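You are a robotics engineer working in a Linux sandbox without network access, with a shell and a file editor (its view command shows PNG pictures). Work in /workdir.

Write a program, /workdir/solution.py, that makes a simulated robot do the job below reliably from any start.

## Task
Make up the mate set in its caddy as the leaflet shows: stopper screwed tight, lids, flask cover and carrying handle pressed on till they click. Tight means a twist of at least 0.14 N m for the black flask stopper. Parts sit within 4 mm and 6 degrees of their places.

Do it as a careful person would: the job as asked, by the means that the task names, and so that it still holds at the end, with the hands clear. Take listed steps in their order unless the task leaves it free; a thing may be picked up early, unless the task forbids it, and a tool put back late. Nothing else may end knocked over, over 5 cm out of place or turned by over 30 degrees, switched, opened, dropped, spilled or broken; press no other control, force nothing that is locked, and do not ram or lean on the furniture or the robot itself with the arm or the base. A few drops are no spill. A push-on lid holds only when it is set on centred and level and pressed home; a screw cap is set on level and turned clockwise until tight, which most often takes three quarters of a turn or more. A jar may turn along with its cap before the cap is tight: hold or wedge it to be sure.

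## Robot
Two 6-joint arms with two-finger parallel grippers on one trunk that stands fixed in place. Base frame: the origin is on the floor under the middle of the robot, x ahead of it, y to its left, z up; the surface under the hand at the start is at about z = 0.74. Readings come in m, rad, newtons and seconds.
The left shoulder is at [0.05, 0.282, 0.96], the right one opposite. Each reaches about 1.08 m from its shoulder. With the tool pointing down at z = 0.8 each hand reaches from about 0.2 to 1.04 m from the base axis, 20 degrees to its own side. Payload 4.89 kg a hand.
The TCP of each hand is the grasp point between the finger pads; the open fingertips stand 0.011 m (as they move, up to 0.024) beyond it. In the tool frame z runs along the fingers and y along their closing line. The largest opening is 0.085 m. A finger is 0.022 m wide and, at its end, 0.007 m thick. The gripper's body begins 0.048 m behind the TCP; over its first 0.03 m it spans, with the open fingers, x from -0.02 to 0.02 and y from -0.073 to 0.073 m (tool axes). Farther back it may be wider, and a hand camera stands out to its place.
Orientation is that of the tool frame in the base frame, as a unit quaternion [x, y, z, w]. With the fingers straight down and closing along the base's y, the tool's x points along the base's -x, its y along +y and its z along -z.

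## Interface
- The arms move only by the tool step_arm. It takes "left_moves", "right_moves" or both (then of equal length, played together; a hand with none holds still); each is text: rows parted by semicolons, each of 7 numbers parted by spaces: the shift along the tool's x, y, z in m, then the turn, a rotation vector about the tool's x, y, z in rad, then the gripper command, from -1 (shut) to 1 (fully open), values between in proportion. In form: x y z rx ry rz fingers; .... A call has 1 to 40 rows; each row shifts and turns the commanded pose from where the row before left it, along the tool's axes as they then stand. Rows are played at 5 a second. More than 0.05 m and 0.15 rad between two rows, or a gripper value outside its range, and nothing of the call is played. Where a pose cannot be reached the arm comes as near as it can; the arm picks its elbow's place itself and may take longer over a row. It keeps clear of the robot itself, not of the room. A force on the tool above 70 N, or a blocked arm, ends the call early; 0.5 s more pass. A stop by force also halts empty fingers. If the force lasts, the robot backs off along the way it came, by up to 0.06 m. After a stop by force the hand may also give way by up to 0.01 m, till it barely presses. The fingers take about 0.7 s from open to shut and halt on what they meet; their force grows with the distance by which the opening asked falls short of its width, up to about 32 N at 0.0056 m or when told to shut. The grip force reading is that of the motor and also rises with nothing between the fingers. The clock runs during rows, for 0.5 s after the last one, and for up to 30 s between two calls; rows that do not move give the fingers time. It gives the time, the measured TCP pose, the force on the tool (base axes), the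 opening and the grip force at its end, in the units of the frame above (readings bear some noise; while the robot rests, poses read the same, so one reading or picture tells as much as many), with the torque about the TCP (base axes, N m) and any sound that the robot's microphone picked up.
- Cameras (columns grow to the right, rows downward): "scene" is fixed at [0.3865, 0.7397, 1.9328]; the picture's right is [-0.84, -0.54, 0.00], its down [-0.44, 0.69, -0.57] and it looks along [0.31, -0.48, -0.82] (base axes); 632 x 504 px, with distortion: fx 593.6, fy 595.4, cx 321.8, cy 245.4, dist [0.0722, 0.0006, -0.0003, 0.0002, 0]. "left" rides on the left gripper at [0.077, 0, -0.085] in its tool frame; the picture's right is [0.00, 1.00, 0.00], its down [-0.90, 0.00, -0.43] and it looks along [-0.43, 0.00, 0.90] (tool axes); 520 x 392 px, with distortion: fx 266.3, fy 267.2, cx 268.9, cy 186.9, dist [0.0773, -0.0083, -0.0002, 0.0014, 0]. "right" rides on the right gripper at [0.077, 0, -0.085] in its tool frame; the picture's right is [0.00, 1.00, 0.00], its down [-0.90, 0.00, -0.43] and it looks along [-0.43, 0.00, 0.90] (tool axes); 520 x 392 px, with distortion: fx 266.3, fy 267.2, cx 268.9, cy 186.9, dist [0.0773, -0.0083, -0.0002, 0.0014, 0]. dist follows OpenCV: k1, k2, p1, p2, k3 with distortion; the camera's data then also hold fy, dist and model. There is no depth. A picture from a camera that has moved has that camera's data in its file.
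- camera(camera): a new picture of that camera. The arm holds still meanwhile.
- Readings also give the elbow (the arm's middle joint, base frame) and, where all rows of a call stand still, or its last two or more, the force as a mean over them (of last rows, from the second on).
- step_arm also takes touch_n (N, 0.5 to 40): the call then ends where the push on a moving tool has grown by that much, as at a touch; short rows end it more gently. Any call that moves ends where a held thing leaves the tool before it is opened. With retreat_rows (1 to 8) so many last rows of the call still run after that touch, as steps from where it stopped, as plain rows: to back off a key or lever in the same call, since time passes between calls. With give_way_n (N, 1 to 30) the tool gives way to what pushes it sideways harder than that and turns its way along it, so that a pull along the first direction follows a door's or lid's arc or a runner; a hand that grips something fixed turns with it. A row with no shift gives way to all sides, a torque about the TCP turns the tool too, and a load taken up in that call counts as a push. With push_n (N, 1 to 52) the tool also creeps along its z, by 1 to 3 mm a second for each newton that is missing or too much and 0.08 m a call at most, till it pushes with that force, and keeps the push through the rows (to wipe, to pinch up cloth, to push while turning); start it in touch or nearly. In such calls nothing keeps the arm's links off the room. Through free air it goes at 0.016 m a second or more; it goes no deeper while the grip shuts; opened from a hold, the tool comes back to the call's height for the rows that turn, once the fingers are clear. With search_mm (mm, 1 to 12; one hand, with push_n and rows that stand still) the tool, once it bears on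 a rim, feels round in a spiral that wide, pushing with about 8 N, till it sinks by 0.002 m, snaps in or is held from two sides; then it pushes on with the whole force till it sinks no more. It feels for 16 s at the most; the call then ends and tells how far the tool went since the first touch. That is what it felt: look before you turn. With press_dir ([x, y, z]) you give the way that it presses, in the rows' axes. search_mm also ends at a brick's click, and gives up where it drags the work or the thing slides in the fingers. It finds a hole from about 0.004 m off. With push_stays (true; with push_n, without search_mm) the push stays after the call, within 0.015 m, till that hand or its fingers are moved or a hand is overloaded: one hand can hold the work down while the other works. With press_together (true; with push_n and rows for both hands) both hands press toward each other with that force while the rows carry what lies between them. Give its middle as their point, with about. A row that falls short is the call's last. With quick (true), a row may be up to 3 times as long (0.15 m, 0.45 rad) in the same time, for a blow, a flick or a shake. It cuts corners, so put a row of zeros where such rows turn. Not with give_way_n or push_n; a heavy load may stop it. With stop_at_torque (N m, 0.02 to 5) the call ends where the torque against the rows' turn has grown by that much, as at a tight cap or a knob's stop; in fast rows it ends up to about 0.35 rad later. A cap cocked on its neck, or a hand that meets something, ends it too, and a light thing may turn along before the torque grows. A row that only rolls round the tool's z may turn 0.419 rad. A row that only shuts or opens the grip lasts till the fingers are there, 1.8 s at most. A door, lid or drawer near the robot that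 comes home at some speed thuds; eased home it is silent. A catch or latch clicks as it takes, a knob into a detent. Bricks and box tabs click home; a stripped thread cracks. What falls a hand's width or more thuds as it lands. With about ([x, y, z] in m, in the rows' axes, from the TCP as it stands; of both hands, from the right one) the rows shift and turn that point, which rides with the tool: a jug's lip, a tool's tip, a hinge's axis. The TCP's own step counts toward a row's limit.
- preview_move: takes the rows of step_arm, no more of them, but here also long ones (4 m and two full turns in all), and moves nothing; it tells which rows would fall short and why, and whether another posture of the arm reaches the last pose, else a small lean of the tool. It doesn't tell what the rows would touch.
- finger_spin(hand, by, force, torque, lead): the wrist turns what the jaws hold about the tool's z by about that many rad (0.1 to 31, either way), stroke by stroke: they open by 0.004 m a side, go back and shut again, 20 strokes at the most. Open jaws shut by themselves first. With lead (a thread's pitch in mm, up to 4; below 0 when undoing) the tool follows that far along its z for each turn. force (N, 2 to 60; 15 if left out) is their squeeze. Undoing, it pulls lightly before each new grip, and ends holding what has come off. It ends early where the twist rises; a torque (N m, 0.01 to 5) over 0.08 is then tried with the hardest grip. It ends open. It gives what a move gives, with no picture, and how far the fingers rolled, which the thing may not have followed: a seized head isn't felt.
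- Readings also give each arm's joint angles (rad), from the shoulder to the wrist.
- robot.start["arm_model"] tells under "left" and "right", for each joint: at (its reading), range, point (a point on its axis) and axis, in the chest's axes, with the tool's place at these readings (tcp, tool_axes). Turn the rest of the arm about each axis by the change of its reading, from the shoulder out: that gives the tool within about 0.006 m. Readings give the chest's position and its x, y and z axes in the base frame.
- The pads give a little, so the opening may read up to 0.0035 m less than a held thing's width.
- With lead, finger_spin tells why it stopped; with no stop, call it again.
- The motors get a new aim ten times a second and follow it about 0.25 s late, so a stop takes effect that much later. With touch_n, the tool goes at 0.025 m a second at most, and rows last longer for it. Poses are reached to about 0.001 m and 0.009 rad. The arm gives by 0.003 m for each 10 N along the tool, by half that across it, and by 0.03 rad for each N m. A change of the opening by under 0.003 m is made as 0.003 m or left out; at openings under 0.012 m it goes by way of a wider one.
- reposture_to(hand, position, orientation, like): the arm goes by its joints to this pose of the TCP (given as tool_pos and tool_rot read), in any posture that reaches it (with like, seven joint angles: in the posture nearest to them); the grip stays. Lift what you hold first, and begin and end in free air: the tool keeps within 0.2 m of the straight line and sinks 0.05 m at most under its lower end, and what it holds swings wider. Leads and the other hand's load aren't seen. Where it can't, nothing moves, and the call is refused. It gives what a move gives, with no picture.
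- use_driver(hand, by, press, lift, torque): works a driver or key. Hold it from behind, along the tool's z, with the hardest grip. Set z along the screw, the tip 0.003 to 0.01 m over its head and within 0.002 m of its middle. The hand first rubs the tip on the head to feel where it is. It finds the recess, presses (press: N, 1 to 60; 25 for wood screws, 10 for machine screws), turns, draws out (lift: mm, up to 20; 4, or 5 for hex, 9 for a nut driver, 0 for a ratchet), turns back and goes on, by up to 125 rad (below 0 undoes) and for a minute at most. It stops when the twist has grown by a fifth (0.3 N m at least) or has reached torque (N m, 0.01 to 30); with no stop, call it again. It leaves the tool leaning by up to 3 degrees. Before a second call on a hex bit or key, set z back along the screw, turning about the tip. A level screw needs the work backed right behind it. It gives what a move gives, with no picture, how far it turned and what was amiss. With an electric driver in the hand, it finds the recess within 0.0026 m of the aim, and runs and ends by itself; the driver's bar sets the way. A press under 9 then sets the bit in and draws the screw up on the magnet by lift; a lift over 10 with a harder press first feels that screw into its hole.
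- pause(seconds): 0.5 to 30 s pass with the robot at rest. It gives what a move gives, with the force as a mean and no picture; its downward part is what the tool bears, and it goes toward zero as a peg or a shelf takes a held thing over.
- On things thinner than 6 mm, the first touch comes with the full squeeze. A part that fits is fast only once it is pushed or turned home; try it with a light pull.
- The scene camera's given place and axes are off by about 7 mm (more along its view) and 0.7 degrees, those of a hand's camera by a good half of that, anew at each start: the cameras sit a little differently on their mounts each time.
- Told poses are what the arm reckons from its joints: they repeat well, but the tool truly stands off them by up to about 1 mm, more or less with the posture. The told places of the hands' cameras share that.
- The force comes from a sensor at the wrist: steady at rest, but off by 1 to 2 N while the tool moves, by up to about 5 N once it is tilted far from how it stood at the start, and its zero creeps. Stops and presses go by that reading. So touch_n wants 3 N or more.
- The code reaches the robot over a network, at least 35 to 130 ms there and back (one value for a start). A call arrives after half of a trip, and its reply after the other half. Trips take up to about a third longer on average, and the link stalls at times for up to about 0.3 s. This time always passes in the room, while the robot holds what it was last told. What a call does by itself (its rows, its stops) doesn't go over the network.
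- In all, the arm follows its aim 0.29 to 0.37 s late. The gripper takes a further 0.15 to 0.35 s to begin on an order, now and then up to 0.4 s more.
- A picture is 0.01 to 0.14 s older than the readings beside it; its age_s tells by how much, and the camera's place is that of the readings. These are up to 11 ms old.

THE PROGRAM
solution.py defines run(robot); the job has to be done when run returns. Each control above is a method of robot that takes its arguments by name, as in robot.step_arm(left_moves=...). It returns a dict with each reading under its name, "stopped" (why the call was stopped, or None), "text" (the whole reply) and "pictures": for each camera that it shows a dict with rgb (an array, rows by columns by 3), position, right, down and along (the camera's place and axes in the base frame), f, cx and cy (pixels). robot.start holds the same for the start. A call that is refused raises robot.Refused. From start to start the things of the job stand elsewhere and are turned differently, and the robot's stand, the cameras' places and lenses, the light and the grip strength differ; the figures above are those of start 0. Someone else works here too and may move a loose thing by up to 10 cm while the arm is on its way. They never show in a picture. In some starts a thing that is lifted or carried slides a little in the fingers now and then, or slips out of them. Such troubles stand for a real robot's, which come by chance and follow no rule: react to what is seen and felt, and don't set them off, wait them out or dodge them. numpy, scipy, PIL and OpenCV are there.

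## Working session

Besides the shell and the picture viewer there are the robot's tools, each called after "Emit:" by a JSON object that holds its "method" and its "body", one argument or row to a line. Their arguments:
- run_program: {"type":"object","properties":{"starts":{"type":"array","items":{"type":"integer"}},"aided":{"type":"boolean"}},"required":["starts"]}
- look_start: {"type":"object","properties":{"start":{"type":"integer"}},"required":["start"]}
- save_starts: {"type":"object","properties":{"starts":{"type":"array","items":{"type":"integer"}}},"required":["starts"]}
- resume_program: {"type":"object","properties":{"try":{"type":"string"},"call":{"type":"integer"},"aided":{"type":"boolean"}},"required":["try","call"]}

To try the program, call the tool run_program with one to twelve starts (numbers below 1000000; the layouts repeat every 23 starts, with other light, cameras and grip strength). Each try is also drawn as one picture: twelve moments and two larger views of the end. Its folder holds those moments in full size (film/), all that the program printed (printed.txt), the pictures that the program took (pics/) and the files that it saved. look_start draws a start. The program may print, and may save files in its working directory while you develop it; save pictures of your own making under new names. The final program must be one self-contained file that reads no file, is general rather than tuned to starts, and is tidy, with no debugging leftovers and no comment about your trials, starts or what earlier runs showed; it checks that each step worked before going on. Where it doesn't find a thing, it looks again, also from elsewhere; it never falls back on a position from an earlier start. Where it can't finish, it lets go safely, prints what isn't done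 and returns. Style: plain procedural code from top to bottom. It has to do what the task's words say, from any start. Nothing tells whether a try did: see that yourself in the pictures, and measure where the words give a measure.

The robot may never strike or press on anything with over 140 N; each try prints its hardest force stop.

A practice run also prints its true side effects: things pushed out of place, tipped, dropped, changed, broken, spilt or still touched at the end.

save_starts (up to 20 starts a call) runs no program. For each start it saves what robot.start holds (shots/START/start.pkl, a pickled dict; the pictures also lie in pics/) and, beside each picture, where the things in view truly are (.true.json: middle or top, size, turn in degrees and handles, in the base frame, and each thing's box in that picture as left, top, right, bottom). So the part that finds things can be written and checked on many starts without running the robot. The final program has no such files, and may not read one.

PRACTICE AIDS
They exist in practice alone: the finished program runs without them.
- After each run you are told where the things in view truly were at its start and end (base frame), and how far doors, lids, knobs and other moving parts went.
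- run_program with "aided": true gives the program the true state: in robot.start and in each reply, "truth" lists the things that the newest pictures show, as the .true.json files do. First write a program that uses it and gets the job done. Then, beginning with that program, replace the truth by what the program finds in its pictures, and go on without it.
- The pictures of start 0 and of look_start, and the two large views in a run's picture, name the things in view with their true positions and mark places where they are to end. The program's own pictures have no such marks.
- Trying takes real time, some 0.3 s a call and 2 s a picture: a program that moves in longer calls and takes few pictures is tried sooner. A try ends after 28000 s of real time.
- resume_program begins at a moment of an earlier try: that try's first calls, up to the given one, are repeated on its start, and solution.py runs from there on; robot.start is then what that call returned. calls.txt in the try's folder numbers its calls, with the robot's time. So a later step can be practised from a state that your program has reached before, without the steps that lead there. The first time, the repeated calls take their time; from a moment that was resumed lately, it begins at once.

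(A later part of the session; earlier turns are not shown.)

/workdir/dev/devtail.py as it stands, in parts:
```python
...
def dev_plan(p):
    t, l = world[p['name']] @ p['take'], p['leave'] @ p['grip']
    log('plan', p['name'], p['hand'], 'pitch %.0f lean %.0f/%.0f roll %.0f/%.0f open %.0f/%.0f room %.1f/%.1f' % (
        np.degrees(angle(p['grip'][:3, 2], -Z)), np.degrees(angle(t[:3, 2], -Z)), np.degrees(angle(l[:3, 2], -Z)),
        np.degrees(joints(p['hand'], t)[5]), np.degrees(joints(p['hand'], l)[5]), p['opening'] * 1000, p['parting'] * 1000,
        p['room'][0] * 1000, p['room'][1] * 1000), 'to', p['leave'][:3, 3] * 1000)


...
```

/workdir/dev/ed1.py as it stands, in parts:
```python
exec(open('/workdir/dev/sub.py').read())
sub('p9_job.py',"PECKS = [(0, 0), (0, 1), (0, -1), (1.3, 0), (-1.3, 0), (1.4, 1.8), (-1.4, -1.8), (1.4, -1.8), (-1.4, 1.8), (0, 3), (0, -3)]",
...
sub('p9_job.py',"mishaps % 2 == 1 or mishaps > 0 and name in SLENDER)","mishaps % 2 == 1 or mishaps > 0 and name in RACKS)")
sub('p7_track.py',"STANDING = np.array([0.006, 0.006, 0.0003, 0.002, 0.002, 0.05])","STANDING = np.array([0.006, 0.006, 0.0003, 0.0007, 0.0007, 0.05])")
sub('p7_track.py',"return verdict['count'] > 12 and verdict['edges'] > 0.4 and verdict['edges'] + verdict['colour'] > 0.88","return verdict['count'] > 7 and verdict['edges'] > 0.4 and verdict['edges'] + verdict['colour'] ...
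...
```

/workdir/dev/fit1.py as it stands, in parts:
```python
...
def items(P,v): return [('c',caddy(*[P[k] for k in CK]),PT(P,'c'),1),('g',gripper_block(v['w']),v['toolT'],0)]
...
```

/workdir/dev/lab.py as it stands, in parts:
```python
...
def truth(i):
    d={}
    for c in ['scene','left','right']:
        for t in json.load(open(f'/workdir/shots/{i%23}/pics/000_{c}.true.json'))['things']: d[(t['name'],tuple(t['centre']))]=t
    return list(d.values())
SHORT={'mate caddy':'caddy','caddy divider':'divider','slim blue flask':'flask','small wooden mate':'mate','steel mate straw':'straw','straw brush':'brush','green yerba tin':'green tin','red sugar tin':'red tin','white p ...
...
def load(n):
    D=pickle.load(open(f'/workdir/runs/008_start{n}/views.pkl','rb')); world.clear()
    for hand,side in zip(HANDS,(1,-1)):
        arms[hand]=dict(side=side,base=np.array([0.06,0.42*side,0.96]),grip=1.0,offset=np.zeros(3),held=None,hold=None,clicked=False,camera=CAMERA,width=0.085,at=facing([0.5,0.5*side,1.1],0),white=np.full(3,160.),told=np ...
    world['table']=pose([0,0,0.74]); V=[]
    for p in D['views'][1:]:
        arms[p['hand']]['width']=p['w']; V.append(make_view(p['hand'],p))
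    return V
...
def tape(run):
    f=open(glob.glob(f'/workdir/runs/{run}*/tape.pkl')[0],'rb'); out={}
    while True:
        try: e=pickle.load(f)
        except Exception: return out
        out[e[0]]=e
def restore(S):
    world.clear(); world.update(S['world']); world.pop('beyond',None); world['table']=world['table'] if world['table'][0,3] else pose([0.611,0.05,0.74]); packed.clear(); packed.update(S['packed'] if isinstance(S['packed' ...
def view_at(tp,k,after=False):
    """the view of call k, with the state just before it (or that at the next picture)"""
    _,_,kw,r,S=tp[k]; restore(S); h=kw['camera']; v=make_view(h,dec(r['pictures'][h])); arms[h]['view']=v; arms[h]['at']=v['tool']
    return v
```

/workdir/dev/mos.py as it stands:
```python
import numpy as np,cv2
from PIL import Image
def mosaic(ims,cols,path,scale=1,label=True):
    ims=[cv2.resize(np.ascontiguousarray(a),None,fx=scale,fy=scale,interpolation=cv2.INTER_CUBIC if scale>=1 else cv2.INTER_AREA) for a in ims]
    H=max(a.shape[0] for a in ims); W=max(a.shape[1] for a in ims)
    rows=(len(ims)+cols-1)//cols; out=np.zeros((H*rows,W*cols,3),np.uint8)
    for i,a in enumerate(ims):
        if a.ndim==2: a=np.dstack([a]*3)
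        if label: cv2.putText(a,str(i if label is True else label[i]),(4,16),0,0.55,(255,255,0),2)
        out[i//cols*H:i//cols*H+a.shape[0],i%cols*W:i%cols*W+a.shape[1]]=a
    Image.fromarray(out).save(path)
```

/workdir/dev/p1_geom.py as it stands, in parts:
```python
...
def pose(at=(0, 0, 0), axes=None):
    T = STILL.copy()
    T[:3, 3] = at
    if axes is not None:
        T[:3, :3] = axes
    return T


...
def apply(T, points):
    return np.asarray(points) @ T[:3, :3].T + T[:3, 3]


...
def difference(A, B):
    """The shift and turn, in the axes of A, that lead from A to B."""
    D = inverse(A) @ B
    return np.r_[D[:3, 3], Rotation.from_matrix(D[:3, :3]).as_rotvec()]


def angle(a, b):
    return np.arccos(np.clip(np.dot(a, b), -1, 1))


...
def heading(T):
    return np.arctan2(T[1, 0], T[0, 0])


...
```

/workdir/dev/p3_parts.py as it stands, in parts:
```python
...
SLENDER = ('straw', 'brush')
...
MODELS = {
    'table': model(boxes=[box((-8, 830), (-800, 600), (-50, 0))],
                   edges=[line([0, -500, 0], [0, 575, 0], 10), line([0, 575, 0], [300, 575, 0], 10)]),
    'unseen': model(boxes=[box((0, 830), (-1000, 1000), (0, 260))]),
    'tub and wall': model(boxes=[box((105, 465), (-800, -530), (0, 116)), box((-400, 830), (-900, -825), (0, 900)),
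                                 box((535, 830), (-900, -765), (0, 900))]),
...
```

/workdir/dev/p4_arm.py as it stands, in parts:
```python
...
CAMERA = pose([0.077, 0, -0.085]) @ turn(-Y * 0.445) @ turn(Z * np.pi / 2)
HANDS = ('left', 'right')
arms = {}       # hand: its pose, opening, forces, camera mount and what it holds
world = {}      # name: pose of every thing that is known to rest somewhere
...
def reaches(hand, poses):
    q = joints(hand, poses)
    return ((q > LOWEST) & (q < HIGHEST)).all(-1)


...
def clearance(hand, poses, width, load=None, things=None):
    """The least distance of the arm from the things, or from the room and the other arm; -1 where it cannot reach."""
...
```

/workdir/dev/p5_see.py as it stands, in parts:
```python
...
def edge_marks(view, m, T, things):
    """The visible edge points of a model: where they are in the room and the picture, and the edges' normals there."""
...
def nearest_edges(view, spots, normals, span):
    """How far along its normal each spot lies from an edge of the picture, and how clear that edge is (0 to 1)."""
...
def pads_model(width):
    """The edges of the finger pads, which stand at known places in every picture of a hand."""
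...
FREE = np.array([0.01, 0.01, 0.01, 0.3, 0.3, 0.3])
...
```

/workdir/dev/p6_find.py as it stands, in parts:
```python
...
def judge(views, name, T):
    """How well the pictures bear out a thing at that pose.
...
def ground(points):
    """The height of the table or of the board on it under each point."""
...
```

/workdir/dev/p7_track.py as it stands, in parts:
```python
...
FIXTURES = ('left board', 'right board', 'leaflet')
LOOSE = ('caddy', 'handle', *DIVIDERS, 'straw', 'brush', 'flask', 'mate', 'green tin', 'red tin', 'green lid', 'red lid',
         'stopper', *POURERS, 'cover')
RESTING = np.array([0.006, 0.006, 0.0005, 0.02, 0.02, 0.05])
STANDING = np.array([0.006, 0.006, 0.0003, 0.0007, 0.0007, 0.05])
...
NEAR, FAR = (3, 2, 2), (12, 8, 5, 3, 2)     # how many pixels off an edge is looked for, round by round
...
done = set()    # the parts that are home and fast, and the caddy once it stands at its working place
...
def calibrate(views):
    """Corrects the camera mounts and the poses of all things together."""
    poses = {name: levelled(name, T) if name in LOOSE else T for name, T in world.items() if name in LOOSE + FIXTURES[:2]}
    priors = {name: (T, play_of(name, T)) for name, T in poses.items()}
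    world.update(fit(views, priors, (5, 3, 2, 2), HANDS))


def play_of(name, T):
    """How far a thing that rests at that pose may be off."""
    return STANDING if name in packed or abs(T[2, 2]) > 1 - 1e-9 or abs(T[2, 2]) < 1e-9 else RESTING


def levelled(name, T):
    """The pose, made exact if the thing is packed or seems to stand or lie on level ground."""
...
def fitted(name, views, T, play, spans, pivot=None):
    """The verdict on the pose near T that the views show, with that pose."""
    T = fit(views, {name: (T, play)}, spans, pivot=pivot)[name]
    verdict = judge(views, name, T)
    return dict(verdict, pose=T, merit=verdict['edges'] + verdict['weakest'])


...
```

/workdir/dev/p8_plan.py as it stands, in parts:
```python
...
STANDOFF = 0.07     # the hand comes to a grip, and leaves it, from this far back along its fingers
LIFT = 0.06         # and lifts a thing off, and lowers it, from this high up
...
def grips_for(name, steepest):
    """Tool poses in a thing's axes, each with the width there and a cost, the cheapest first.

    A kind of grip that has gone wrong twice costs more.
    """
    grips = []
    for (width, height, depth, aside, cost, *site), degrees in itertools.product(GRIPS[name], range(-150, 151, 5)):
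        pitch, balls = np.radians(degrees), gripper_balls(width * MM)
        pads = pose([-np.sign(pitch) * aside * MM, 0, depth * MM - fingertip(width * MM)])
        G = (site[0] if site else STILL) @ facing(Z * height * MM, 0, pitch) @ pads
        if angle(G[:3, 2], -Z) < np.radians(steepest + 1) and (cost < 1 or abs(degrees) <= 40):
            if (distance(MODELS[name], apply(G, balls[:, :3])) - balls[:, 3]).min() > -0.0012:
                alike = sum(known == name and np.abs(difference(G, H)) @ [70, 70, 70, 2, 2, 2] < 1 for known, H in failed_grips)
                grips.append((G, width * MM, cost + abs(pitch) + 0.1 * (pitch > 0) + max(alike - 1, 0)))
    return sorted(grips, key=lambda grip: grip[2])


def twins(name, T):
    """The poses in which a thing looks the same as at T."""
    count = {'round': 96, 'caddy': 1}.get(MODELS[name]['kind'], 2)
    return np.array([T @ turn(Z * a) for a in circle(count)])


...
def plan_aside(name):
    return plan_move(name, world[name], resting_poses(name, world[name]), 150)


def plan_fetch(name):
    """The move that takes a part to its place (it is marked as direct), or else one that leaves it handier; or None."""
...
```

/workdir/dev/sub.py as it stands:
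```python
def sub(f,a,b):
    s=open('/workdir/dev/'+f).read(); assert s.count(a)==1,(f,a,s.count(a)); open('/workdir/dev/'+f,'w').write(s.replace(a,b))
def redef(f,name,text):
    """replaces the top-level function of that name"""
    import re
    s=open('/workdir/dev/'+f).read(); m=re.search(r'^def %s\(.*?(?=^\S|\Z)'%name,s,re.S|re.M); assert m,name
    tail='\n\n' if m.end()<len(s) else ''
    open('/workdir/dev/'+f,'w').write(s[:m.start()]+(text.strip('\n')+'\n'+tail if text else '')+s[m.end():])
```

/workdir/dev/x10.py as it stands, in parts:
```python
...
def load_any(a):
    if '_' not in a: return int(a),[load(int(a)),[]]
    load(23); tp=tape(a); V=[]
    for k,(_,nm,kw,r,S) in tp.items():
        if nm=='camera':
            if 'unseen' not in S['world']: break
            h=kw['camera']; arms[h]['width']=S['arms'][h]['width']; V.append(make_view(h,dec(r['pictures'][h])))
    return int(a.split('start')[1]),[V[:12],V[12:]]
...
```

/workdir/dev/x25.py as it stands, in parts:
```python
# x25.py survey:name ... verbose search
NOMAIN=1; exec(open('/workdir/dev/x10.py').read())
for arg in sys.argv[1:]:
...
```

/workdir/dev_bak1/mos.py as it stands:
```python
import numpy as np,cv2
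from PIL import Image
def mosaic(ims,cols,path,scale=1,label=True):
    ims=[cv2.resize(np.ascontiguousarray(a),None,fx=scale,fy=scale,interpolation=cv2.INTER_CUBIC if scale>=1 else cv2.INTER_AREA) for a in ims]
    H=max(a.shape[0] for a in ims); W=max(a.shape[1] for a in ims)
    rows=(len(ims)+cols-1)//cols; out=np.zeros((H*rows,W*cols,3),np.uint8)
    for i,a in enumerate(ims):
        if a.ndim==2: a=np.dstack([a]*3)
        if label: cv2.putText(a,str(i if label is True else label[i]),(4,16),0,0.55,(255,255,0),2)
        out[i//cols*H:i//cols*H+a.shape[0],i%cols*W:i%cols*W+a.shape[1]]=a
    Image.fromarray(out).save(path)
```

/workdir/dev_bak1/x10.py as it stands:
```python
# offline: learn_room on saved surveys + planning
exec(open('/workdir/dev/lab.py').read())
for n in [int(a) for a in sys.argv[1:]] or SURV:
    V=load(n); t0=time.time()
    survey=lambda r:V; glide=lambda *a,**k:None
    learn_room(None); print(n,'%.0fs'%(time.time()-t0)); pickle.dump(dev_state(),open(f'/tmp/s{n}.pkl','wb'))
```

View /workdir/v/a.png

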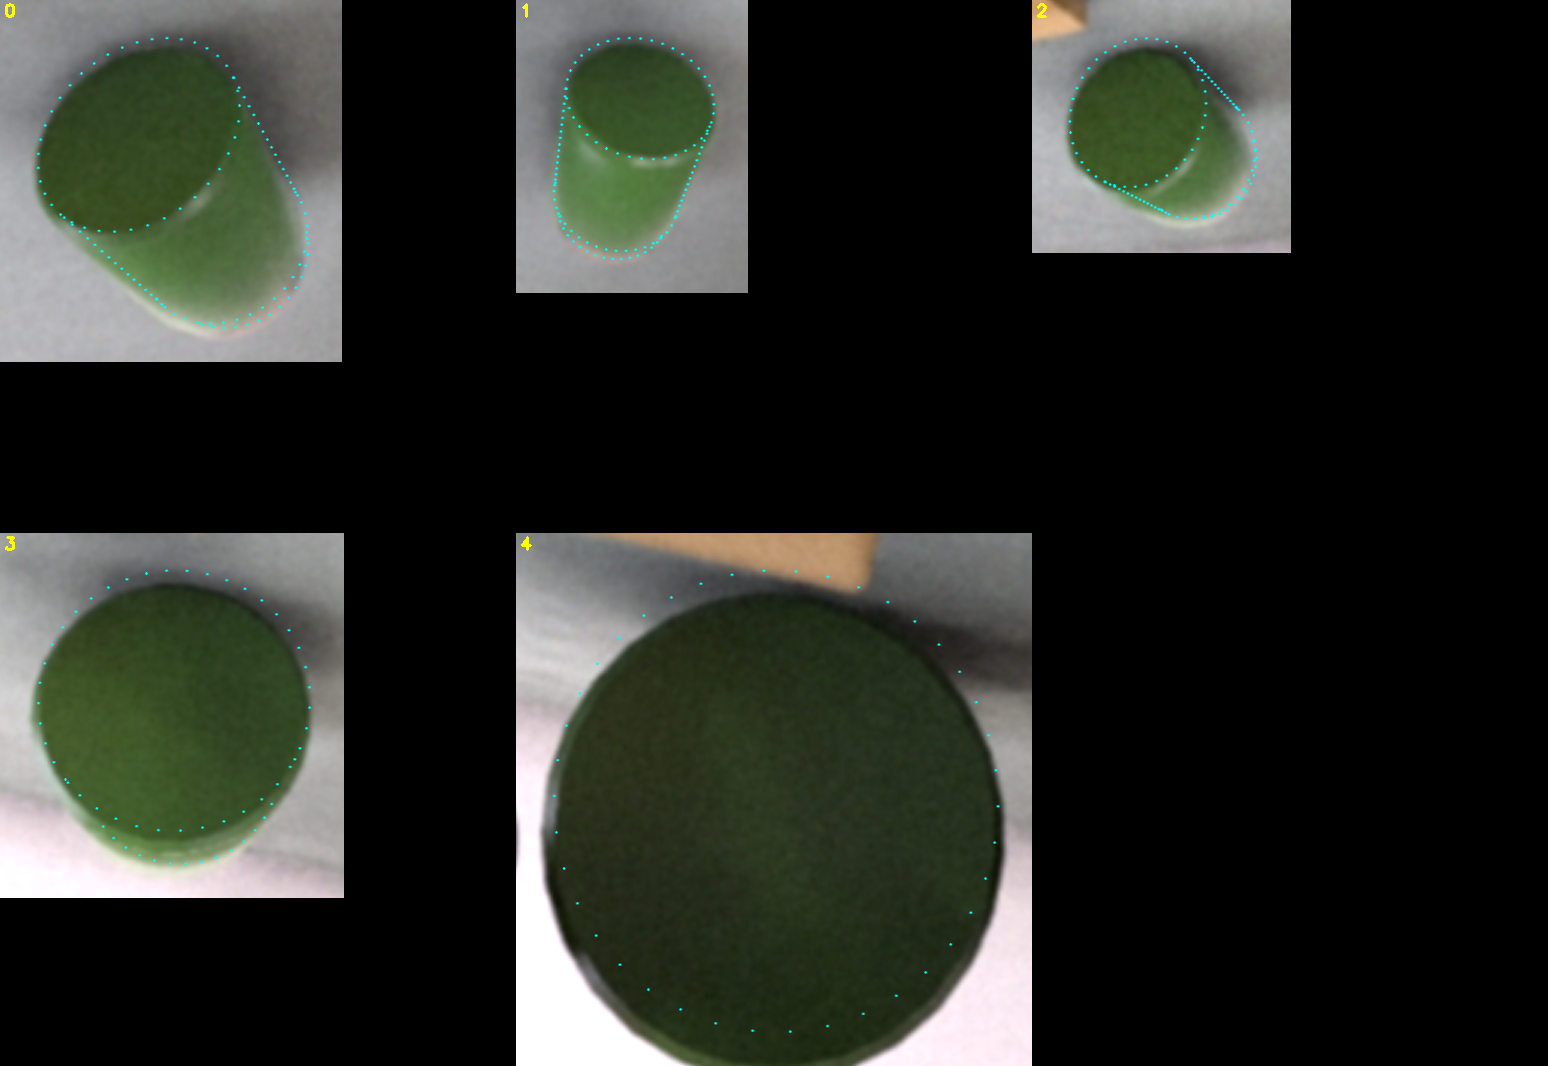

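```bash
cd /workdir/dev; cat > x44.py <<'E'
exec(open('/workdir/dev/lab.py').read())
tp=tape('023_start80')
tr=tp[138][3]['truth']; th=tr['things'] if isinstance(tr,dict) else tr
for t in th: print(t)
for n in range(23):
    for (nm,c),t in {(t['name'],tuple(t['centre'])):t for t in truth(n)}.items():
        if t.get('tilt',0)>80 and ('tin' in nm or 'blue' in nm) and 'lid' not in nm: print(n,nm,c,t['tilt'],t['yaw'],t.get('size'),t.get('foot_top_z'))
V=[view_at(tp,k) for k in (134,136,138,141,144)]
T=world['green tin']
for play in (STANDING,RESTING,FREE):
  r=fitted('green tin',V,T,play,FAR); print(apply(r['pose'],MODELS['green tin']['centre'])*1000,r['pose'][:3,2]*100,r['edges'])
E
export OMP_NUM_THREADS=1 OPENBLAS_NUM_THREADS=1; python x44.py
```

```text
{'name': 'mate caddy', 'centre': [0.732, 0.048, 0.768], 'size': [0.313, 0.101, 0.056], 'yaw': -81.0, 'tilt': 0, 'foot_top_z': [0.74, 0.796]}
{'name': 'caddy divider', 'centre': [0.732, 0.117, 0.781], 'size': [0.006, 0.069, 0.066], 'yaw': -82.0, 'tilt': 0, 'foot_top_z': [0.748, 0.814]}
{'name': 'caddy divider', 'centre': [0.743, 0.049, 0.781], 'size': [0.006, 0.069, 0.066], 'yaw': -81.0, 'tilt': 0, 'foot_top_z': [0.748, 0.814]}
{'name': 'caddy divider', 'centre': [0.754, -0.018, 0.781], 'size': [0.006, 0.069, 0.066], 'yaw': -81.0, 'tilt': 0, 'foot_top_z': [0.748, 0.814]}
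{'name': 'slim blue flask', 'centre': [0.757, 0.566, 0.768], 'size': [0.056, 0.056, 0.142], 'yaw': -176.0, 'tilt': 90, 'foot_top_z': [0.734, 0.803]}
{'name': 'small wooden mate', 'centre': [0.705, 0.272, 0.791], 'size': [0.058, 0.058, 0.08], 'yaw': 15.0, 'tilt': 0, 'foot_top_z': [0.751, 0.831]}
{'name': 'steel mate straw', 'centre': [0.93, 0.375, 0.826], 'size': [0.014, 0.014, 0.15], 'yaw': -90.0, 'tilt': 0, 'foot_top_z': [0.751, 0.901]}
{'name': 'straw brush', 'centre': [0.93, 0.435, 0.814], 'size': [0.014, 0.014, 0.125], 'yaw': -90.0, 'tilt': 0, 'foot_top_z': [0.751, 0.876]}
{'name': 'green yerba tin', 'centre': [1.076, -0.17, 0.769], 'size': [0.057, 0.057, 0.076], 'yaw': -100.0, 'tilt': 90, 'foot_top_z': [0.733, 0.804]}
{'name': 'white pourer', 'centre': [0.833, -0.229, 0.764], 'size': [0.05, 0.05, 0.026], 'yaw': -173.0, 'tilt': 0, 'foot_top_z': [0.751, 0.777]}
{'name': 'red sugar tin', 'centre': [0.911, -0.289, 0.789], 'size': [0.057, 0.057, 0.076], 'yaw': -94.0, 'tilt': 0, 'foot_top_z': [0.751, 0.827]}
{'name': 'white pourer', 'centre': [1.001, -0.257, 0.762], 'size': [0.05, 0.05, 0.026], 'yaw': 75.0, 'tilt': 30, 'foot_top_z': [0.736, 0.788]}
{'name': 'black flask stopper', 'centre': [0.866, 0.405, 0.765], 'size': [0.04, 0.04, 0.029], 'yaw': 17.0, 'tilt': 0, 'foot_top_z': [0.751, 0.78]}
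{'name': 'steel flask cover', 'centre': [0.667, 0.471, 0.766], 'size': [0.057, 0.057, 0.04], 'yaw': 50.0, 'tilt': 14, 'foot_top_z': [0.738, 0.794]}
{'name': 'green tin lid', 'centre': [0.701, -0.155, 0.769], 'size': [0.058, 0.058, 0.037], 'yaw': 34.0, 'tilt': 0, 'foot_top_z': [0.751, 0.788]}
{'name': 'red tin lid', 'centre': [0.727, -0.264, 0.769], 'size': [0.058, 0.058, 0.037], 'yaw': 72.0, 'tilt': 0, 'foot_top_z': [0.751, 0.788]}
1 slim blue flask (0.734, 0.466, 0.768) 90 -176.0 [0.056, 0.056, 0.142] [0.73, 0.806]
2 slim blue flask (0.966, 0.626, 0.767) 90 175.0 [0.056, 0.056, 0.142] [0.735, 0.8]
2 green yerba tin (1.036, -0.203, 0.769) 90 94.0 [0.057, 0.057, 0.076] [0.732, 0.805]
7 green yerba tin (1.017, -0.022, 0.769) 90 9.0 [0.057, 0.057, 0.076] [0.731, 0.806]
10 slim blue flask (0.853, 0.481, 0.767) 90 179.0 [0.056, 0.056, 0.142] [0.735, 0.8]
10 red sugar tin (0.945, -0.181, 0.768) 90 169.0 [0.057, 0.057, 0.076] [0.733, 0.803]
11 slim blue flask (0.757, 0.566, 0.768) 90 -176.0 [0.056, 0.056, 0.142] [0.734, 0.803]
11 green yerba tin (1.076, -0.17, 0.769) 90 -100.0 [0.057, 0.057, 0.076] [0.733, 0.804]
20 slim blue flask (1.067, 0.362, 0.767) 90 93.0 [0.056, 0.056, 0.142] [0.735, 0.8]
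21 slim blue flask (0.821, 0.568, 0.767) 90 -178.0 [0.056, 0.056, 0.142] [0.729, 0.806]
22 slim blue flask (0.72, 0.666, 0.767) 90 -175.0 [0.056, 0.056, 0.142] [0.729, 0.806]
[1082.5 -171.5  768.4] [ 98.5 -17.5  -0. ] 0.4310044921457069
[1078.5 -170.5  770.1] [ 98.2 -17.9  -5.4] 0.5646562066799131
[1078.5 -170.5  770.3] [ 98.2 -18.4  -4.9] 0.5762316437832008
```

```bash
cd /workdir/dev; cat x10.py; head -45 ../runs/023_start80/log.txt | grep -v "pic "
```

```text
# offline: learn_room on saved surveys (numbers = run 008, names = tapes); prints what differs from the truth
exec(open('/workdir/dev/lab.py').read())
def load_any(a):
    if '_' not in a: return int(a),[load(int(a)),[]]
    load(23); tp=tape(a); V=[]
    for k,(_,nm,kw,r,S) in tp.items():
        if nm=='camera':
            if 'unseen' not in S['world']: break
            h=kw['camera']; arms[h]['width']=S['arms'][h]['width']; V.append(make_view(h,dec(r['pictures'][h])))
    return int(a.split('start')[1]),[V[:12],V[12:]]
def faults(n):
    out=[]
    for name in FIXTURES+LOOSE:
        if name not in world: out.append(name+' MISSING'); continue
        T=world[name]; c=apply(T,MODELS[name]['centre']); tr=[x for x in truth(n) if SHORT.get(x['name'])==name.rstrip(' 123')]
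        pass
        if not tr or name=='caddy': continue
        x=min(tr,key=lambda x:np.linalg.norm(x['centre']-c)); d=(c-x['centre'])*1000; t=np.degrees(angle(T[:3,2],Z))
        if np.linalg.norm(d)>4 or abs(t-x['tilt'])>10: out.append('%s %s T%.0f/%d'%(name,d.round(),t,x['tilt']))
    return out
ALL=[str(n) for n in SURV]+['011_start%d'%n for n in (13,16,18)]+['016_start%d'%n for n in (49,51,54,55,60,63)]+['018_start%d'%n for n in (70,71,75,79,80,84,88,89)]
if __name__=='__main__' and 'NOMAIN' not in globals():
  for a in sys.argv[1:] if sys.argv[1] not in 'AB' else ALL['AB'.index(sys.argv[1])::2]:
    n,V=load_any(a); t0=time.time()
    survey=lambda r,k:V[k]; glide=lambda *a,**k:None; dev_report=lambda v:None
    learn_room(None); print(a,'(%d) %.0fs'%(n%23,time.time()-t0),'table',world['table'][:2,3]*1000,'boards',(world['left board']+world['right board'])[:2,3]*500,'; '.join(faults(n)),flush=True); pickle.dump(dev_state(),open(f'/tmp/s{n}.pkl','wb'))
mount left [-5.7  0.7  1.8 -2.8  3.6 -1.8]
mount right [-1.1 -1.7  2.  -0.4 -0.3  0.1]
  left board [819.5 354.7 763.1] y0 T0 n823 e75 w71 c88
  right board [ 834.9 -264.5  759.7] y-4 T1 n653 e74 w65 c89
  leaflet [1168.2  148.1  859.6] y2 T30 n0 e0 w50 c50
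  caddy [860.2  47.6 767.5] y-32 T0 n1234 e66 w47 c92
  handle [ 828.4 -364.5  864. ] y-4 T1 n790 e66 w49 c74
  divider 1 [829.8 279.6 782.6] y1 T0 n219 e68 w67 c86
  divider 2 [874.9 280.  782.7] y0 T0 n235 e72 w71 c93
  divider 3 [919.8 280.3 782.7] y0 T0 n226 e78 w72 c94
  straw [929.7 375.2 824.6] y2 T0 n158 e74 w69 c52
  brush [929.6 435.2 811.8] y4 T0 n172 e71 w61 c83
  flask [756.1 566.4 767.4] y-86 T90 n281 e61 w46 c93
  mate [705.1 271.6 790.1] y-1 T0 n421 e80 w77 c82
  green tin [1080.8 -169.5  767.5] y-10 T90 n228 e60 w55 c97
  red tin [ 914.2 -290.   789.4] y-169 T0 n375 e61 w55 c62
  green lid [ 702.3 -157.5  769.6] y-5 T1 n216 e55 w53 c95
  red lid [ 730.1 -266.5  769.4] y104 T0 n192 e59 w53 c98
  stopper [865.7 404.8 764.1] y-0 T0 n190 e76 w75 c92
  pourer 1 [ 927.6 -159.6  764.7] y39 T2 n203 e67 w59 c91
  pourer 2 [1003.7 -258.1  762.3] y-37 T29 n227 e62 w52 c84
  cover [666.4 470.8 765.2] y163 T14 n222 e69 w67 c77
==== caddy call 28 t 74
plan caddy left pitch 0 lean 0/0 roll -19/-64 open 33/33 room 12.0/12.0 to [741.3  50.  740. ]
  near caddy [-0.9 -0.3 -0.6] [ 0.   0.  -0.1] n272 e82 w81 c90
#34 t121 step l {'touch_n': 6} F [0.2 0.9 1.1] M [-12.   4.   1.] w33.2 
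  near caddy [-0.1 -0.2 -1.2] [-0.  -0.1  0.1] n425 e82 w80 c91
width 9.2 9.0
grip off [-0.2  0.  -0.9  0.4  5.2 -2.6]
  load0 caddy [-0.3 -0.   0. ] [-0.  0. -0.] n109 e79 w77 c89
```

```bash
cd /workdir/dev; cat > x45.py <<'E'
NOMAIN=1
exec(open('/workdir/dev/x10.py').read())
def errors(n):
    E={'left':[],'right':[]}
    for name in LOOSE:
        if name not in world or name in('caddy','handle'): continue
        T=world[name]; c=apply(T,MODELS[name]['centre']); tr=[x for x in truth(n) if SHORT.get(x['name'])==name.rstrip(' 123')]
        if not tr: continue
        x=min(tr,key=lambda x:np.linalg.norm(x['centre']-c)); d=(c-x['centre'])*1000
        if np.linalg.norm(d)<8 and x['tilt']==0: E['left' if c[1]>0.06 else 'right'].append(d)
    return {h:np.array(E[h]).reshape(-1,3) for h in E}
def tape_state(a):
    tp=tape(a)
    for k,(_,nm,kw,r,S) in tp.items():
        if nm=='camera' and 'unseen' not in S['world']: break
    f=sorted(glob.glob(glob.glob(f'/workdir/runs/{a}*')[0]+'/state_*.pkl'),key=lambda s:int(s.split('_')[-1][:-4]))[0]
    return pickle.load(open(f,'rb'))
def report(n,V,label=''):
    E=errors(n); s=label.ljust(10)
    for h in HANDS:
        es=[judge([v],nm,world[nm]) for v in V if v['hand']==h for nm in LOOSE if nm in world]
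        e=sum(x['edges']*x['count'] for x in es)/sum(x['count'] for x in es)
        s+=' %s mean %s rms %.1f e%.0f mount %s |'%(h[0],E[h].mean(0),np.sqrt((E[h][:,:2]**2).sum(1).mean()),e*100,difference(CAMERA,arms[h]['camera'])*1000)
    print(s,flush=True)
if __name__=='__main__':
  for a in sys.argv[1:]:
    n,V=load_any(a); V=V[0]+V[1]; restore(tape_state(a)); print(a,len(V))
    report(n,V,'as run')
    for i in range(3):
        calibrate(V); report(n,V,'again')
    for v in V:
        es=[judge([v],nm,world[nm]) for nm in LOOSE+FIXTURES[:2] if nm in world]
        print(v['hand'],v['tool'][:3,3]*1000,'e%.0f'%(100*sum(x['edges']*x['count'] for x in es)/sum(x['count'] for x in es)), 'pads',np.abs(nearest_edges(v,*edge_marks(v,pads_model(v['width']),v['tool'],None)[1:],3)[0]).mean().round(2))
E
export OMP_NUM_THREADS=1 OPENBLAS_NUM_THREADS=1; python x45.py 023_start80
```

```text
023_start80 12
as run     l mean [-0.2 -0.  -1.3] rms 0.4 e72 mount [-5.7  0.7  1.8 -2.8  3.6 -1.8] | r mean [ 2.5 -1.9  0.5] rms 3.3 e60 mount [-1.1 -1.7  2.  -0.4 -0.3  0.1] |
again      l mean [-0.2 -0.1 -1.3] rms 0.4 e72 mount [-5.7  0.7  1.8 -2.8  3.6 -1.7] | r mean [ 2.5 -1.9  0.5] rms 3.3 e60 mount [-1.1 -1.7  2.  -0.4 -0.3  0.1] |
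again      l mean [-0.2 -0.1 -1.4] rms 0.4 e72 mount [-5.7  0.7  1.8 -2.8  3.6 -1.7] | r mean [ 2.5 -1.9  0.5] rms 3.3 e61 mount [-1.1 -1.7  2.  -0.4 -0.3 -0. ] |
again      l mean [-0.2 -0.1 -1.4] rms 0.4 e73 mount [-5.7  0.7  1.8 -2.7  3.6 -1.7] | r mean [ 2.5 -1.9  0.4] rms 3.3 e61 mount [-1.1 -1.6  2.  -0.3 -0.2 -0.1] |
left [ 719.5  390.2 1088.8] e75 pads 0.34
left [ 840.1  389.8 1090.2] e74 pads 0.32
left [ 799.5  480.7 1090.5] e72 pads 0.35
left [ 779.4  359.8 1089.9] e77 pads 0.45
left [ 719.4  109.6 1090.2] e65 pads 0.27
left [ 779.9  260.2 1089.9] e73 pads 0.26
right [ 721.4 -270.2 1090.6] e68 pads 0.28
right [ 840.1 -269.4 1089.3] e70 pads 0.22
right [ 799.7 -360.  1090.2] e72 pads 0.52
right [ 780.5 -240.  1089.8] e62 pads 0.35
right [ 720.3   10.2 1090.5] e57 pads 0.19
right [ 779.5 -140.8 1090. ] e52 pads 0.19
```

```bash
cd /workdir/dev; cat > x46.py <<'E'
NOMAIN=1
exec(open('/workdir/dev/x45.py').read().split("if __name__")[0])
for a in sys.argv[1:]:
    n,V=load_any(a); V=V[0]+V[1]; restore(tape_state(a)); print(a,len(V))
    for v in V:
        D=[]
        for name in LOOSE:
            if name not in world or MODELS[name]['kind']!='round': continue
            T=world[name]; c=apply(T,MODELS[name]['centre']); tr=[x for x in truth(n) if SHORT.get(x['name'])==name.rstrip(' 123')]
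            if not tr: continue
            x=min(tr,key=lambda x:np.linalg.norm(x['centre']-c))
            if x['tilt']>0 or np.linalg.norm(x['centre']-c)>0.01 or name in SLENDER: continue
            U=pose(x['centre']-MODELS[name]['centre']); U[2,3]=ground(U[None,:3,3])[0]
            if name=='stopper': U[2,3]=T[2,3]
            r=fitted(name,[v],U,np.array([.006,.006,1e-5,1e-5,1e-5,1e-5]),(5,3,2,2))
            if r['count']>25: D.append((r['pose']-U)[:2,3]*1000)
        D=np.array(D).reshape(-1,2)
        print(' ',v['hand'][0],v['tool'][:2,3]*1000,'yaw %4.0f'%np.degrees(heading(v['tool'])),'n',len(D),'mean',D.mean(0) if len(D) else '','sd',D.std(0) if len(D) else '')
E
export OMP_NUM_THREADS=1 OPENBLAS_NUM_THREADS=1; python x46.py 023_start80 023_start79 023_start54 023_start49 2>&1 | cut -c1-120
```

```text
023_start80 12
  l [719.5 390.2] yaw  180 n 2 mean [-0.1 -0.3] sd [0.1 0.2]
  l [840.1 389.8] yaw  180 n 1 mean [-0.4 -0.5] sd [0. 0.]
  l [799.5 480.7] yaw -100 n 1 mean [0.1 0.1] sd [0. 0.]
  l [779.4 359.8] yaw   90 n 2 mean [-0.3 -0.5] sd [0.  0.2]
  l [719.4 109.6] yaw  105 n 4 mean [0.2 1.2] sd [0.7 1.1]
  l [779.9 260.2] yaw  -42 n 2 mean [-0.7 -0.3] sd [0.2 0.2]
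  r [ 721.4 -270.2] yaw  180 n 4 mean [ 2.6 -1.1] sd [0.9 0.7]
  r [ 840.1 -269.4] yaw -180 n 2 mean [ 2.7 -1.6] sd [0.7 0.4]
  r [ 799.7 -360. ] yaw  100 n 2 mean [ 2.5 -1.6] sd [0.1 0.7]
  r [ 780.5 -240. ] yaw  -90 n 5 mean [ 1.5 -2.1] sd [1.6 0.6]
  r [720.3  10.2] yaw -105 n 2 mean [ 1.2 -0. ] sd [0.1 0.1]
  r [ 779.5 -140.8] yaw   42 n 4 mean [ 4.3 -2.5] sd [0.6 0.4]
023_start79 12
  l [719.6 390. ] yaw -180 n 2 mean [-0.1  0.2] sd [0.  0.3]
  l [840.1 390.6] yaw -180 n 0 mean  sd 
  l [799.8 479.9] yaw -100 n 0 mean  sd 
  l [780.5 359.3] yaw   90 n 1 mean [0.1 0.3] sd [0. 0.]
  l [719.8 110.4] yaw  105 n 4 mean [ 0.4 -0.7] sd [0.8 1.9]
  l [780.  260.1] yaw  -42 n 2 mean [-1.4  0.1] sd [0.1 0.2]
  r [ 720.7 -269.5] yaw  180 n 3 mean [0.8 0.5] sd [0.1 0.2]
  r [ 840.4 -269.8] yaw -180 n 2 mean [0.6 0.3] sd [0.6 0.2]
  r [ 800.4 -360.1] yaw  100 n 3 mean [ 0.4 -0. ] sd [0.4 0.5]
  r [ 779.7 -240.3] yaw  -90 n 3 mean [ 0.1 -0.1] sd [0.3 0.8]
  r [720.   10.7] yaw -105 n 2 mean [0.8 0. ] sd [0.3 0.2]
  r [ 779.9 -140.8] yaw   42 n 4 mean [ 0.8 -0.2] sd [0.4 0.5]
023_start54 12
  l [719.9 389.6] yaw -180 n 3 mean [ 0.3 -0.7] sd [0.4 0.1]
  l [840.3 390. ] yaw -180 n 2 mean [ 0.3 -0.9] sd [0.1 0. ]
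  l [799.9 480. ] yaw -100 n 1 mean [ 0.3 -0.8] sd [0. 0.]
  l [780.  359.6] yaw   90 n 3 mean [ 0.5 -0.8] sd [0.2 0.1]
  l [719.8 110.2] yaw  106 n 5 mean [ 0.3 -0.6] sd [0.5 1.3]
  l [780.6 260.1] yaw  -42 n 3 mean [ 0.2 -0.8] sd [0.3 0.2]
  r [ 720.3 -269.2] yaw -180 n 4 mean [0.1 0.6] sd [0.2 0.1]
  r [ 839.6 -269.8] yaw  180 n 3 mean [0.1 0.7] sd [0.1 0.1]
  r [ 800.4 -359.7] yaw  100 n 4 mean [0.  0.9] sd [0.2 0.1]
  r [ 780.5 -240.3] yaw  -90 n 4 mean [0.7 1.3] sd [0.2 0.7]
  r [718.8  10. ] yaw -105 n 3 mean [1.  1.6] sd [0.4 0.5]
  r [ 780.1 -140.5] yaw   42 n 4 mean [0.2 0.5] sd [0.2 0.3]
023_start49 12
  l [719. 391.] yaw -180 n 3 mean [-0.2 -0.6] sd [0.2 0. ]
  l [840.1 389.5] yaw -180 n 1 mean [-0.5 -0.8] sd [0. 0.]
  l [799.9 480.5] yaw -100 n 1 mean [ 0.6 -1. ] sd [0. 0.]
  l [780.2 359.3] yaw   90 n 3 mean [-0.5 -0.8] sd [0.2 0. ]
  l [720.2 109.8] yaw  105 n 4 mean [ 0.7 -2.7] sd [1.1 2. ]
  l [779.8 260.2] yaw  -42 n 3 mean [-0.2 -1.3] sd [0.1 0.3]
  r [ 720.8 -269.8] yaw -180 n 3 mean [0.2 0.3] sd [0.2 0.1]
  r [ 839.9 -270.6] yaw -180 n 3 mean [0.4 0.2] sd [0.2 0.1]
  r [ 800.4 -359.9] yaw  100 n 2 mean [0.5 0.4] sd [0. 0.]
  r [ 780.2 -239.6] yaw  -90 n 3 mean [0.3 0.7] sd [0.2 0.5]
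  r [719.7   9.9] yaw -106 n 3 mean [-0.1  0.7] sd [0.3 0.5]
  r [ 780.4 -140.6] yaw   43 n 3 mean [0.  0.5] sd [0.1 0.1]
```

```bash
cd /workdir/dev; cat > ed2.py <<'E'
exec(open('/workdir/dev/sub.py').read())
sub('p7_track.py',"return STANDING if name in packed or abs(T[2, 2]) > 1 - 1e-9 or abs(T[2, 2]) < 1e-9 else RESTING","return STANDING if name in packed or abs(T[2, 2]) > 1 - 1e-9 else RESTING")
E
python ed2.py; cat > x47.py <<'E'
exec(open('/workdir/dev/lab.py').read())
src=open('/workdir/dev/p8_plan.py').read()
for lim in (150,170):
  exec(src.replace('range(-150, 151, 5)','range(-%d, %d, 5)'%(lim,lim+1)).replace('world[name]), 150)','world[name]), %d)'%lim))
  for dx in (-4,0,4,10,20,40):
    S=pickle.load(open('/workdir/runs/023_start80/state_130.pkl','rb')); restore(S); done.update(S['extra']['done'])
    world['green tin']=pose([dx/1000,0,0])@levelled('green tin',world['green tin'])
    t0=time.time(); p=plan_fetch('green tin'); print(lim,dx,'%.1fs'%(time.time()-t0),end=' ')
    dev_plan(p) if p else print('none')
E
export OMP_NUM_THREADS=1 OPENBLAS_NUM_THREADS=1; python x47.py
```

```text
150 -4 2.2s plan green tin right pitch 135 lean 47/46 roll 7/-68 open 79/79 room 7.5/9.8 to [850.  107.  767.6]
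150 0 2.0s plan green tin right pitch 140 lean 52/52 roll 4/-67 open 79/79 room 1.9/7.4 to [850.  107.  767.6]
150 4 1.8s none
150 10 1.7s none
150 20 2.0s none
150 40 1.7s none
170 -4 2.0s plan green tin right pitch 135 lean 47/46 roll 7/-68 open 79/79 room 7.5/9.8 to [850.  107.  767.6]
170 0 1.9s plan green tin right pitch 140 lean 52/52 roll 4/-67 open 79/79 room 1.9/7.4 to [850.  107.  767.6]
170 4 1.8s none
170 10 1.8s none
170 20 1.7s none
170 40 1.6s none
```

```bash
cd /workdir/dev; cat > x47.py <<'E'
exec(open('/workdir/dev/lab.py').read())
src=open('/workdir/dev/p8_plan.py').read()
exec(src.replace('range(-150, 151, 5)','range(-170, 171, 5)'))
S=pickle.load(open('/workdir/runs/023_start80/state_130.pkl','rb')); restore(S); done.update(S['extra']['done'])
name='green tin'
T=pose([0.006,0,0])@levelled(name,world[name]); world[name]=T
for G,w,c in grips_for(name,170):
    p=np.degrees(angle(G[:3,2],-Z))
    if p<125: continue
    tools=twins(name,T)@G; h='right'
    ok=reaches(h,tools); ok2=ok&reaches(h,tools@pose(-Z*STANDOFF)); ok3=ok2&reaches(h,pose(Z*LIFT)@tools)
    if not ok.any(): continue
    out=''
    if ok3.any():
        t=tools[ok3]; cl=clearance(h,t,0.079,None,{k:U for k,U in world.items() if k!=name}); k=cl.argmax()
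        out='best %.1f '%(cl[k]*1000)+' '.join('%s %.0f'%(n,clearance(h,t[k:k+1],0.079,None,{n:U})[0]*1000) for n,U in world.items() if clearance(h,t[k:k+1],0.079,None,{n:U})[0]<0.01)
    print('pitch %.0f cost %.1f'%(p,c),G[:3,3]*1000,ok.sum(),ok2.sum(),ok3.sum(),out)
E
export OMP_NUM_THREADS=1 OPENBLAS_NUM_THREADS=1; python x47.py
```

```text
pitch 130 cost 2.6 [13.4  0.  50. ] 2 2 2 best -11.1 table -6 handle -11 red tin -11 pourer 2 -1
pitch 135 cost 2.7 [12.8  0.  48.8] 8 8 8 best -15.4 table -8 right board -3 handle -13 red tin -15 pourer 2 -13 pourer 1 -7
pitch 130 cost 2.7 [-13.4   0.   50. ] 2 2 2 best -11.1 table -6 handle -11 red tin -11 pourer 2 -1
pitch 140 cost 2.7 [12.2  0.  47.7] 9 9 9 best -27.2 table -9 right board -21 handle -23 red tin -7 pourer 2 -9 pourer 1 -27
pitch 135 cost 2.8 [-12.8   0.   48.8] 8 8 8 best -15.4 table -8 right board -3 handle -13 red tin -15 pourer 2 -13 pourer 1 -7
pitch 125 cost 2.8 [10.  0. 33.] 10 10 10 best -8.6 table -9 handle -6 red tin 1 tub and wall 7 pourer 2 -7
pitch 145 cost 2.8 [11.4  0.  46.7] 9 9 9 best -40.0 table -14 right board -28 handle -39 green tin 8 red tin 9 pourer 2 -8 pourer 1 -40
pitch 140 cost 2.8 [-12.2   0.   47.7] 9 9 9 best -27.2 table -9 right board -21 handle -23 red tin -7 pourer 2 -9 pourer 1 -27
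pitch 130 cost 2.9 [ 9.3  0.  32.2] 14 14 14 best -12.6 table -11 right board 8 handle -8 red tin -6 tub and wall 9 pourer 2 -13 pourer 1 6
pitch 125 cost 2.9 [-10.   0.  33.] 10 10 10 best -8.6 table -9 handle -6 red tin 1 tub and wall 7 pourer 2 -7
pitch 145 cost 2.9 [-11.4   0.   46.7] 9 9 9 best -40.0 table -14 right board -28 handle -39 green tin 8 red tin 9 pourer 2 -8 pourer 1 -40
pitch 135 cost 3.0 [ 8.6  0.  31.4] 15 15 15 best -16.2 table -13 right board -15 handle -13 red tin -7 pourer 2 -16 pourer 1 -16
pitch 130 cost 3.0 [-9.3  0.  32.2] 14 14 14 best -12.6 table -11 right board 8 handle -8 red tin -6 tub and wall 9 pourer 2 -13 pourer 1 6
pitch 140 cost 3.0 [ 7.8  0.  30.7] 17 17 17 best -30.1 table -12 right board -24 handle -30 red tin 3 pourer 2 -15 pourer 1 -30
pitch 135 cost 3.1 [-8.6  0.  31.4] 15 15 15 best -16.2 table -13 right board -15 handle -13 red tin -7 pourer 2 -16 pourer 1 -16
pitch 125 cost 3.1 [12.4  0.  13.3] 18 18 18 best -8.1 table -7 right board 5 handle -8 tub and wall 9 pourer 2 -8
pitch 145 cost 3.1 [ 7.  0. 30.] 17 17 17 best -27.7 handle -28 red tin -22 red lid 9 pourer 1 4
pitch 140 cost 3.1 [-7.8  0.  30.7] 17 17 17 best -30.1 table -12 right board -24 handle -30 red tin 3 pourer 2 -15 pourer 1 -30
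pitch 130 cost 3.2 [11.6  0.  12.3] 20 20 20 best -15.4 table -9 right board -2 handle -11 red tin 7 pourer 2 -15
pitch 125 cost 3.2 [-12.4   0.   13.3] 18 18 18 best -8.1 table -7 right board 5 handle -8 tub and wall 9 pourer 2 -8
pitch 150 cost 3.2 [ 6.1  0.  29.5] 17 17 17 best -23.5 table 4 right board -8 handle -23 green tin 10 red tin -21 red lid -13 pourer 1 -20
pitch 145 cost 3.2 [-7.  0. 30.] 18 18 18 best -22.9 table -4 right board -12 handle -22 red tin -23 red lid 7 pourer 1 4
pitch 135 cost 3.3 [10.7  0.  11.3] 20 20 20 best -15.0 table -12 right board -14 handle -15 red tin -5 red lid 5 pourer 2 -13 pourer 1 -10
pitch 130 cost 3.3 [-11.6   0.   12.3] 20 20 20 best -15.4 table -9 right board -2 handle -11 red tin 7 pourer 2 -15
pitch 150 cost 3.3 [-6.1  0.  29.5] 17 17 17 best -23.5 table -16 right board -19 handle -23 green tin 10 red tin -21 red lid -13 pourer 1 -20
pitch 140 cost 3.3 [ 9.7  0.  10.4] 21 21 21 best -19.3 handle -19 red tin -2
pitch 135 cost 3.4 [-10.7   0.   11.3] 22 22 22 best -9.1 handle -9 red tin 6
pitch 145 cost 3.4 [8.7 0.  9.6] 20 20 20 best -23.6 handle -24 red tin -3 red lid 9 pourer 1 7
pitch 140 cost 3.4 [-9.7  0.  10.4] 24 24 24 best -0.4 table 10 right board 2 handle 1 red tin -0
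pitch 150 cost 3.5 [7.6 0.  8.9] 21 21 21 best -19.7 table 5 right board -7 handle -20 red tin -1 red lid -11 caddy 7 pourer 1 -12
pitch 145 cost 3.5 [-8.7  0.   9.6] 25 25 25 best -9.8 table -2 right board -10 handle -9 red tin -4 red lid 9 caddy 8 pourer 1 -2
pitch 155 cost 3.6 [6.4 0.  8.3] 19 19 19 best -33.4 table -21 right board -33 handle -26 red tin 3 red lid -33 pourer 2 3 pourer 1 -28
pitch 150 cost 3.6 [-7.6  0.   8.9] 26 26 26 best -18.0 table -14 right board -18 handle -13 red tin -2 red lid -12 caddy 1 pourer 1 -18
pitch 160 cost 3.7 [5.2 0.  7.7] 18 18 18 best -55.5 table -44 right board -56 handle -17 red tin 2 red lid -54 caddy 7 pourer 2 4 pourer 1 -42
pitch 155 cost 3.7 [-6.4  0.   8.3] 25 25 25 best -33.4 table -26 right board -33 handle -26 red tin 3 red lid -33 pourer 2 3 pourer 1 -28
pitch 165 cost 3.8 [3.9 0.  7.4] 15 15 15 best -68.5 table -69 right board -67 handle -16 red tin 1 red lid -68 caddy 9 pourer 2 2 pourer 1 -35
pitch 160 cost 3.8 [-5.2  0.   7.7] 22 22 22 best -55.1 table -43 right board -55 handle -12 red tin 1 red lid -55 caddy 3 pourer 2 7 pourer 1 -47
pitch 165 cost 3.9 [-3.9  0.   7.4] 16 16 16 best -68.5 table -69 right board -67 handle -16 red tin 1 red lid -68 caddy 9 pourer 2 2 pourer 1 -35
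```

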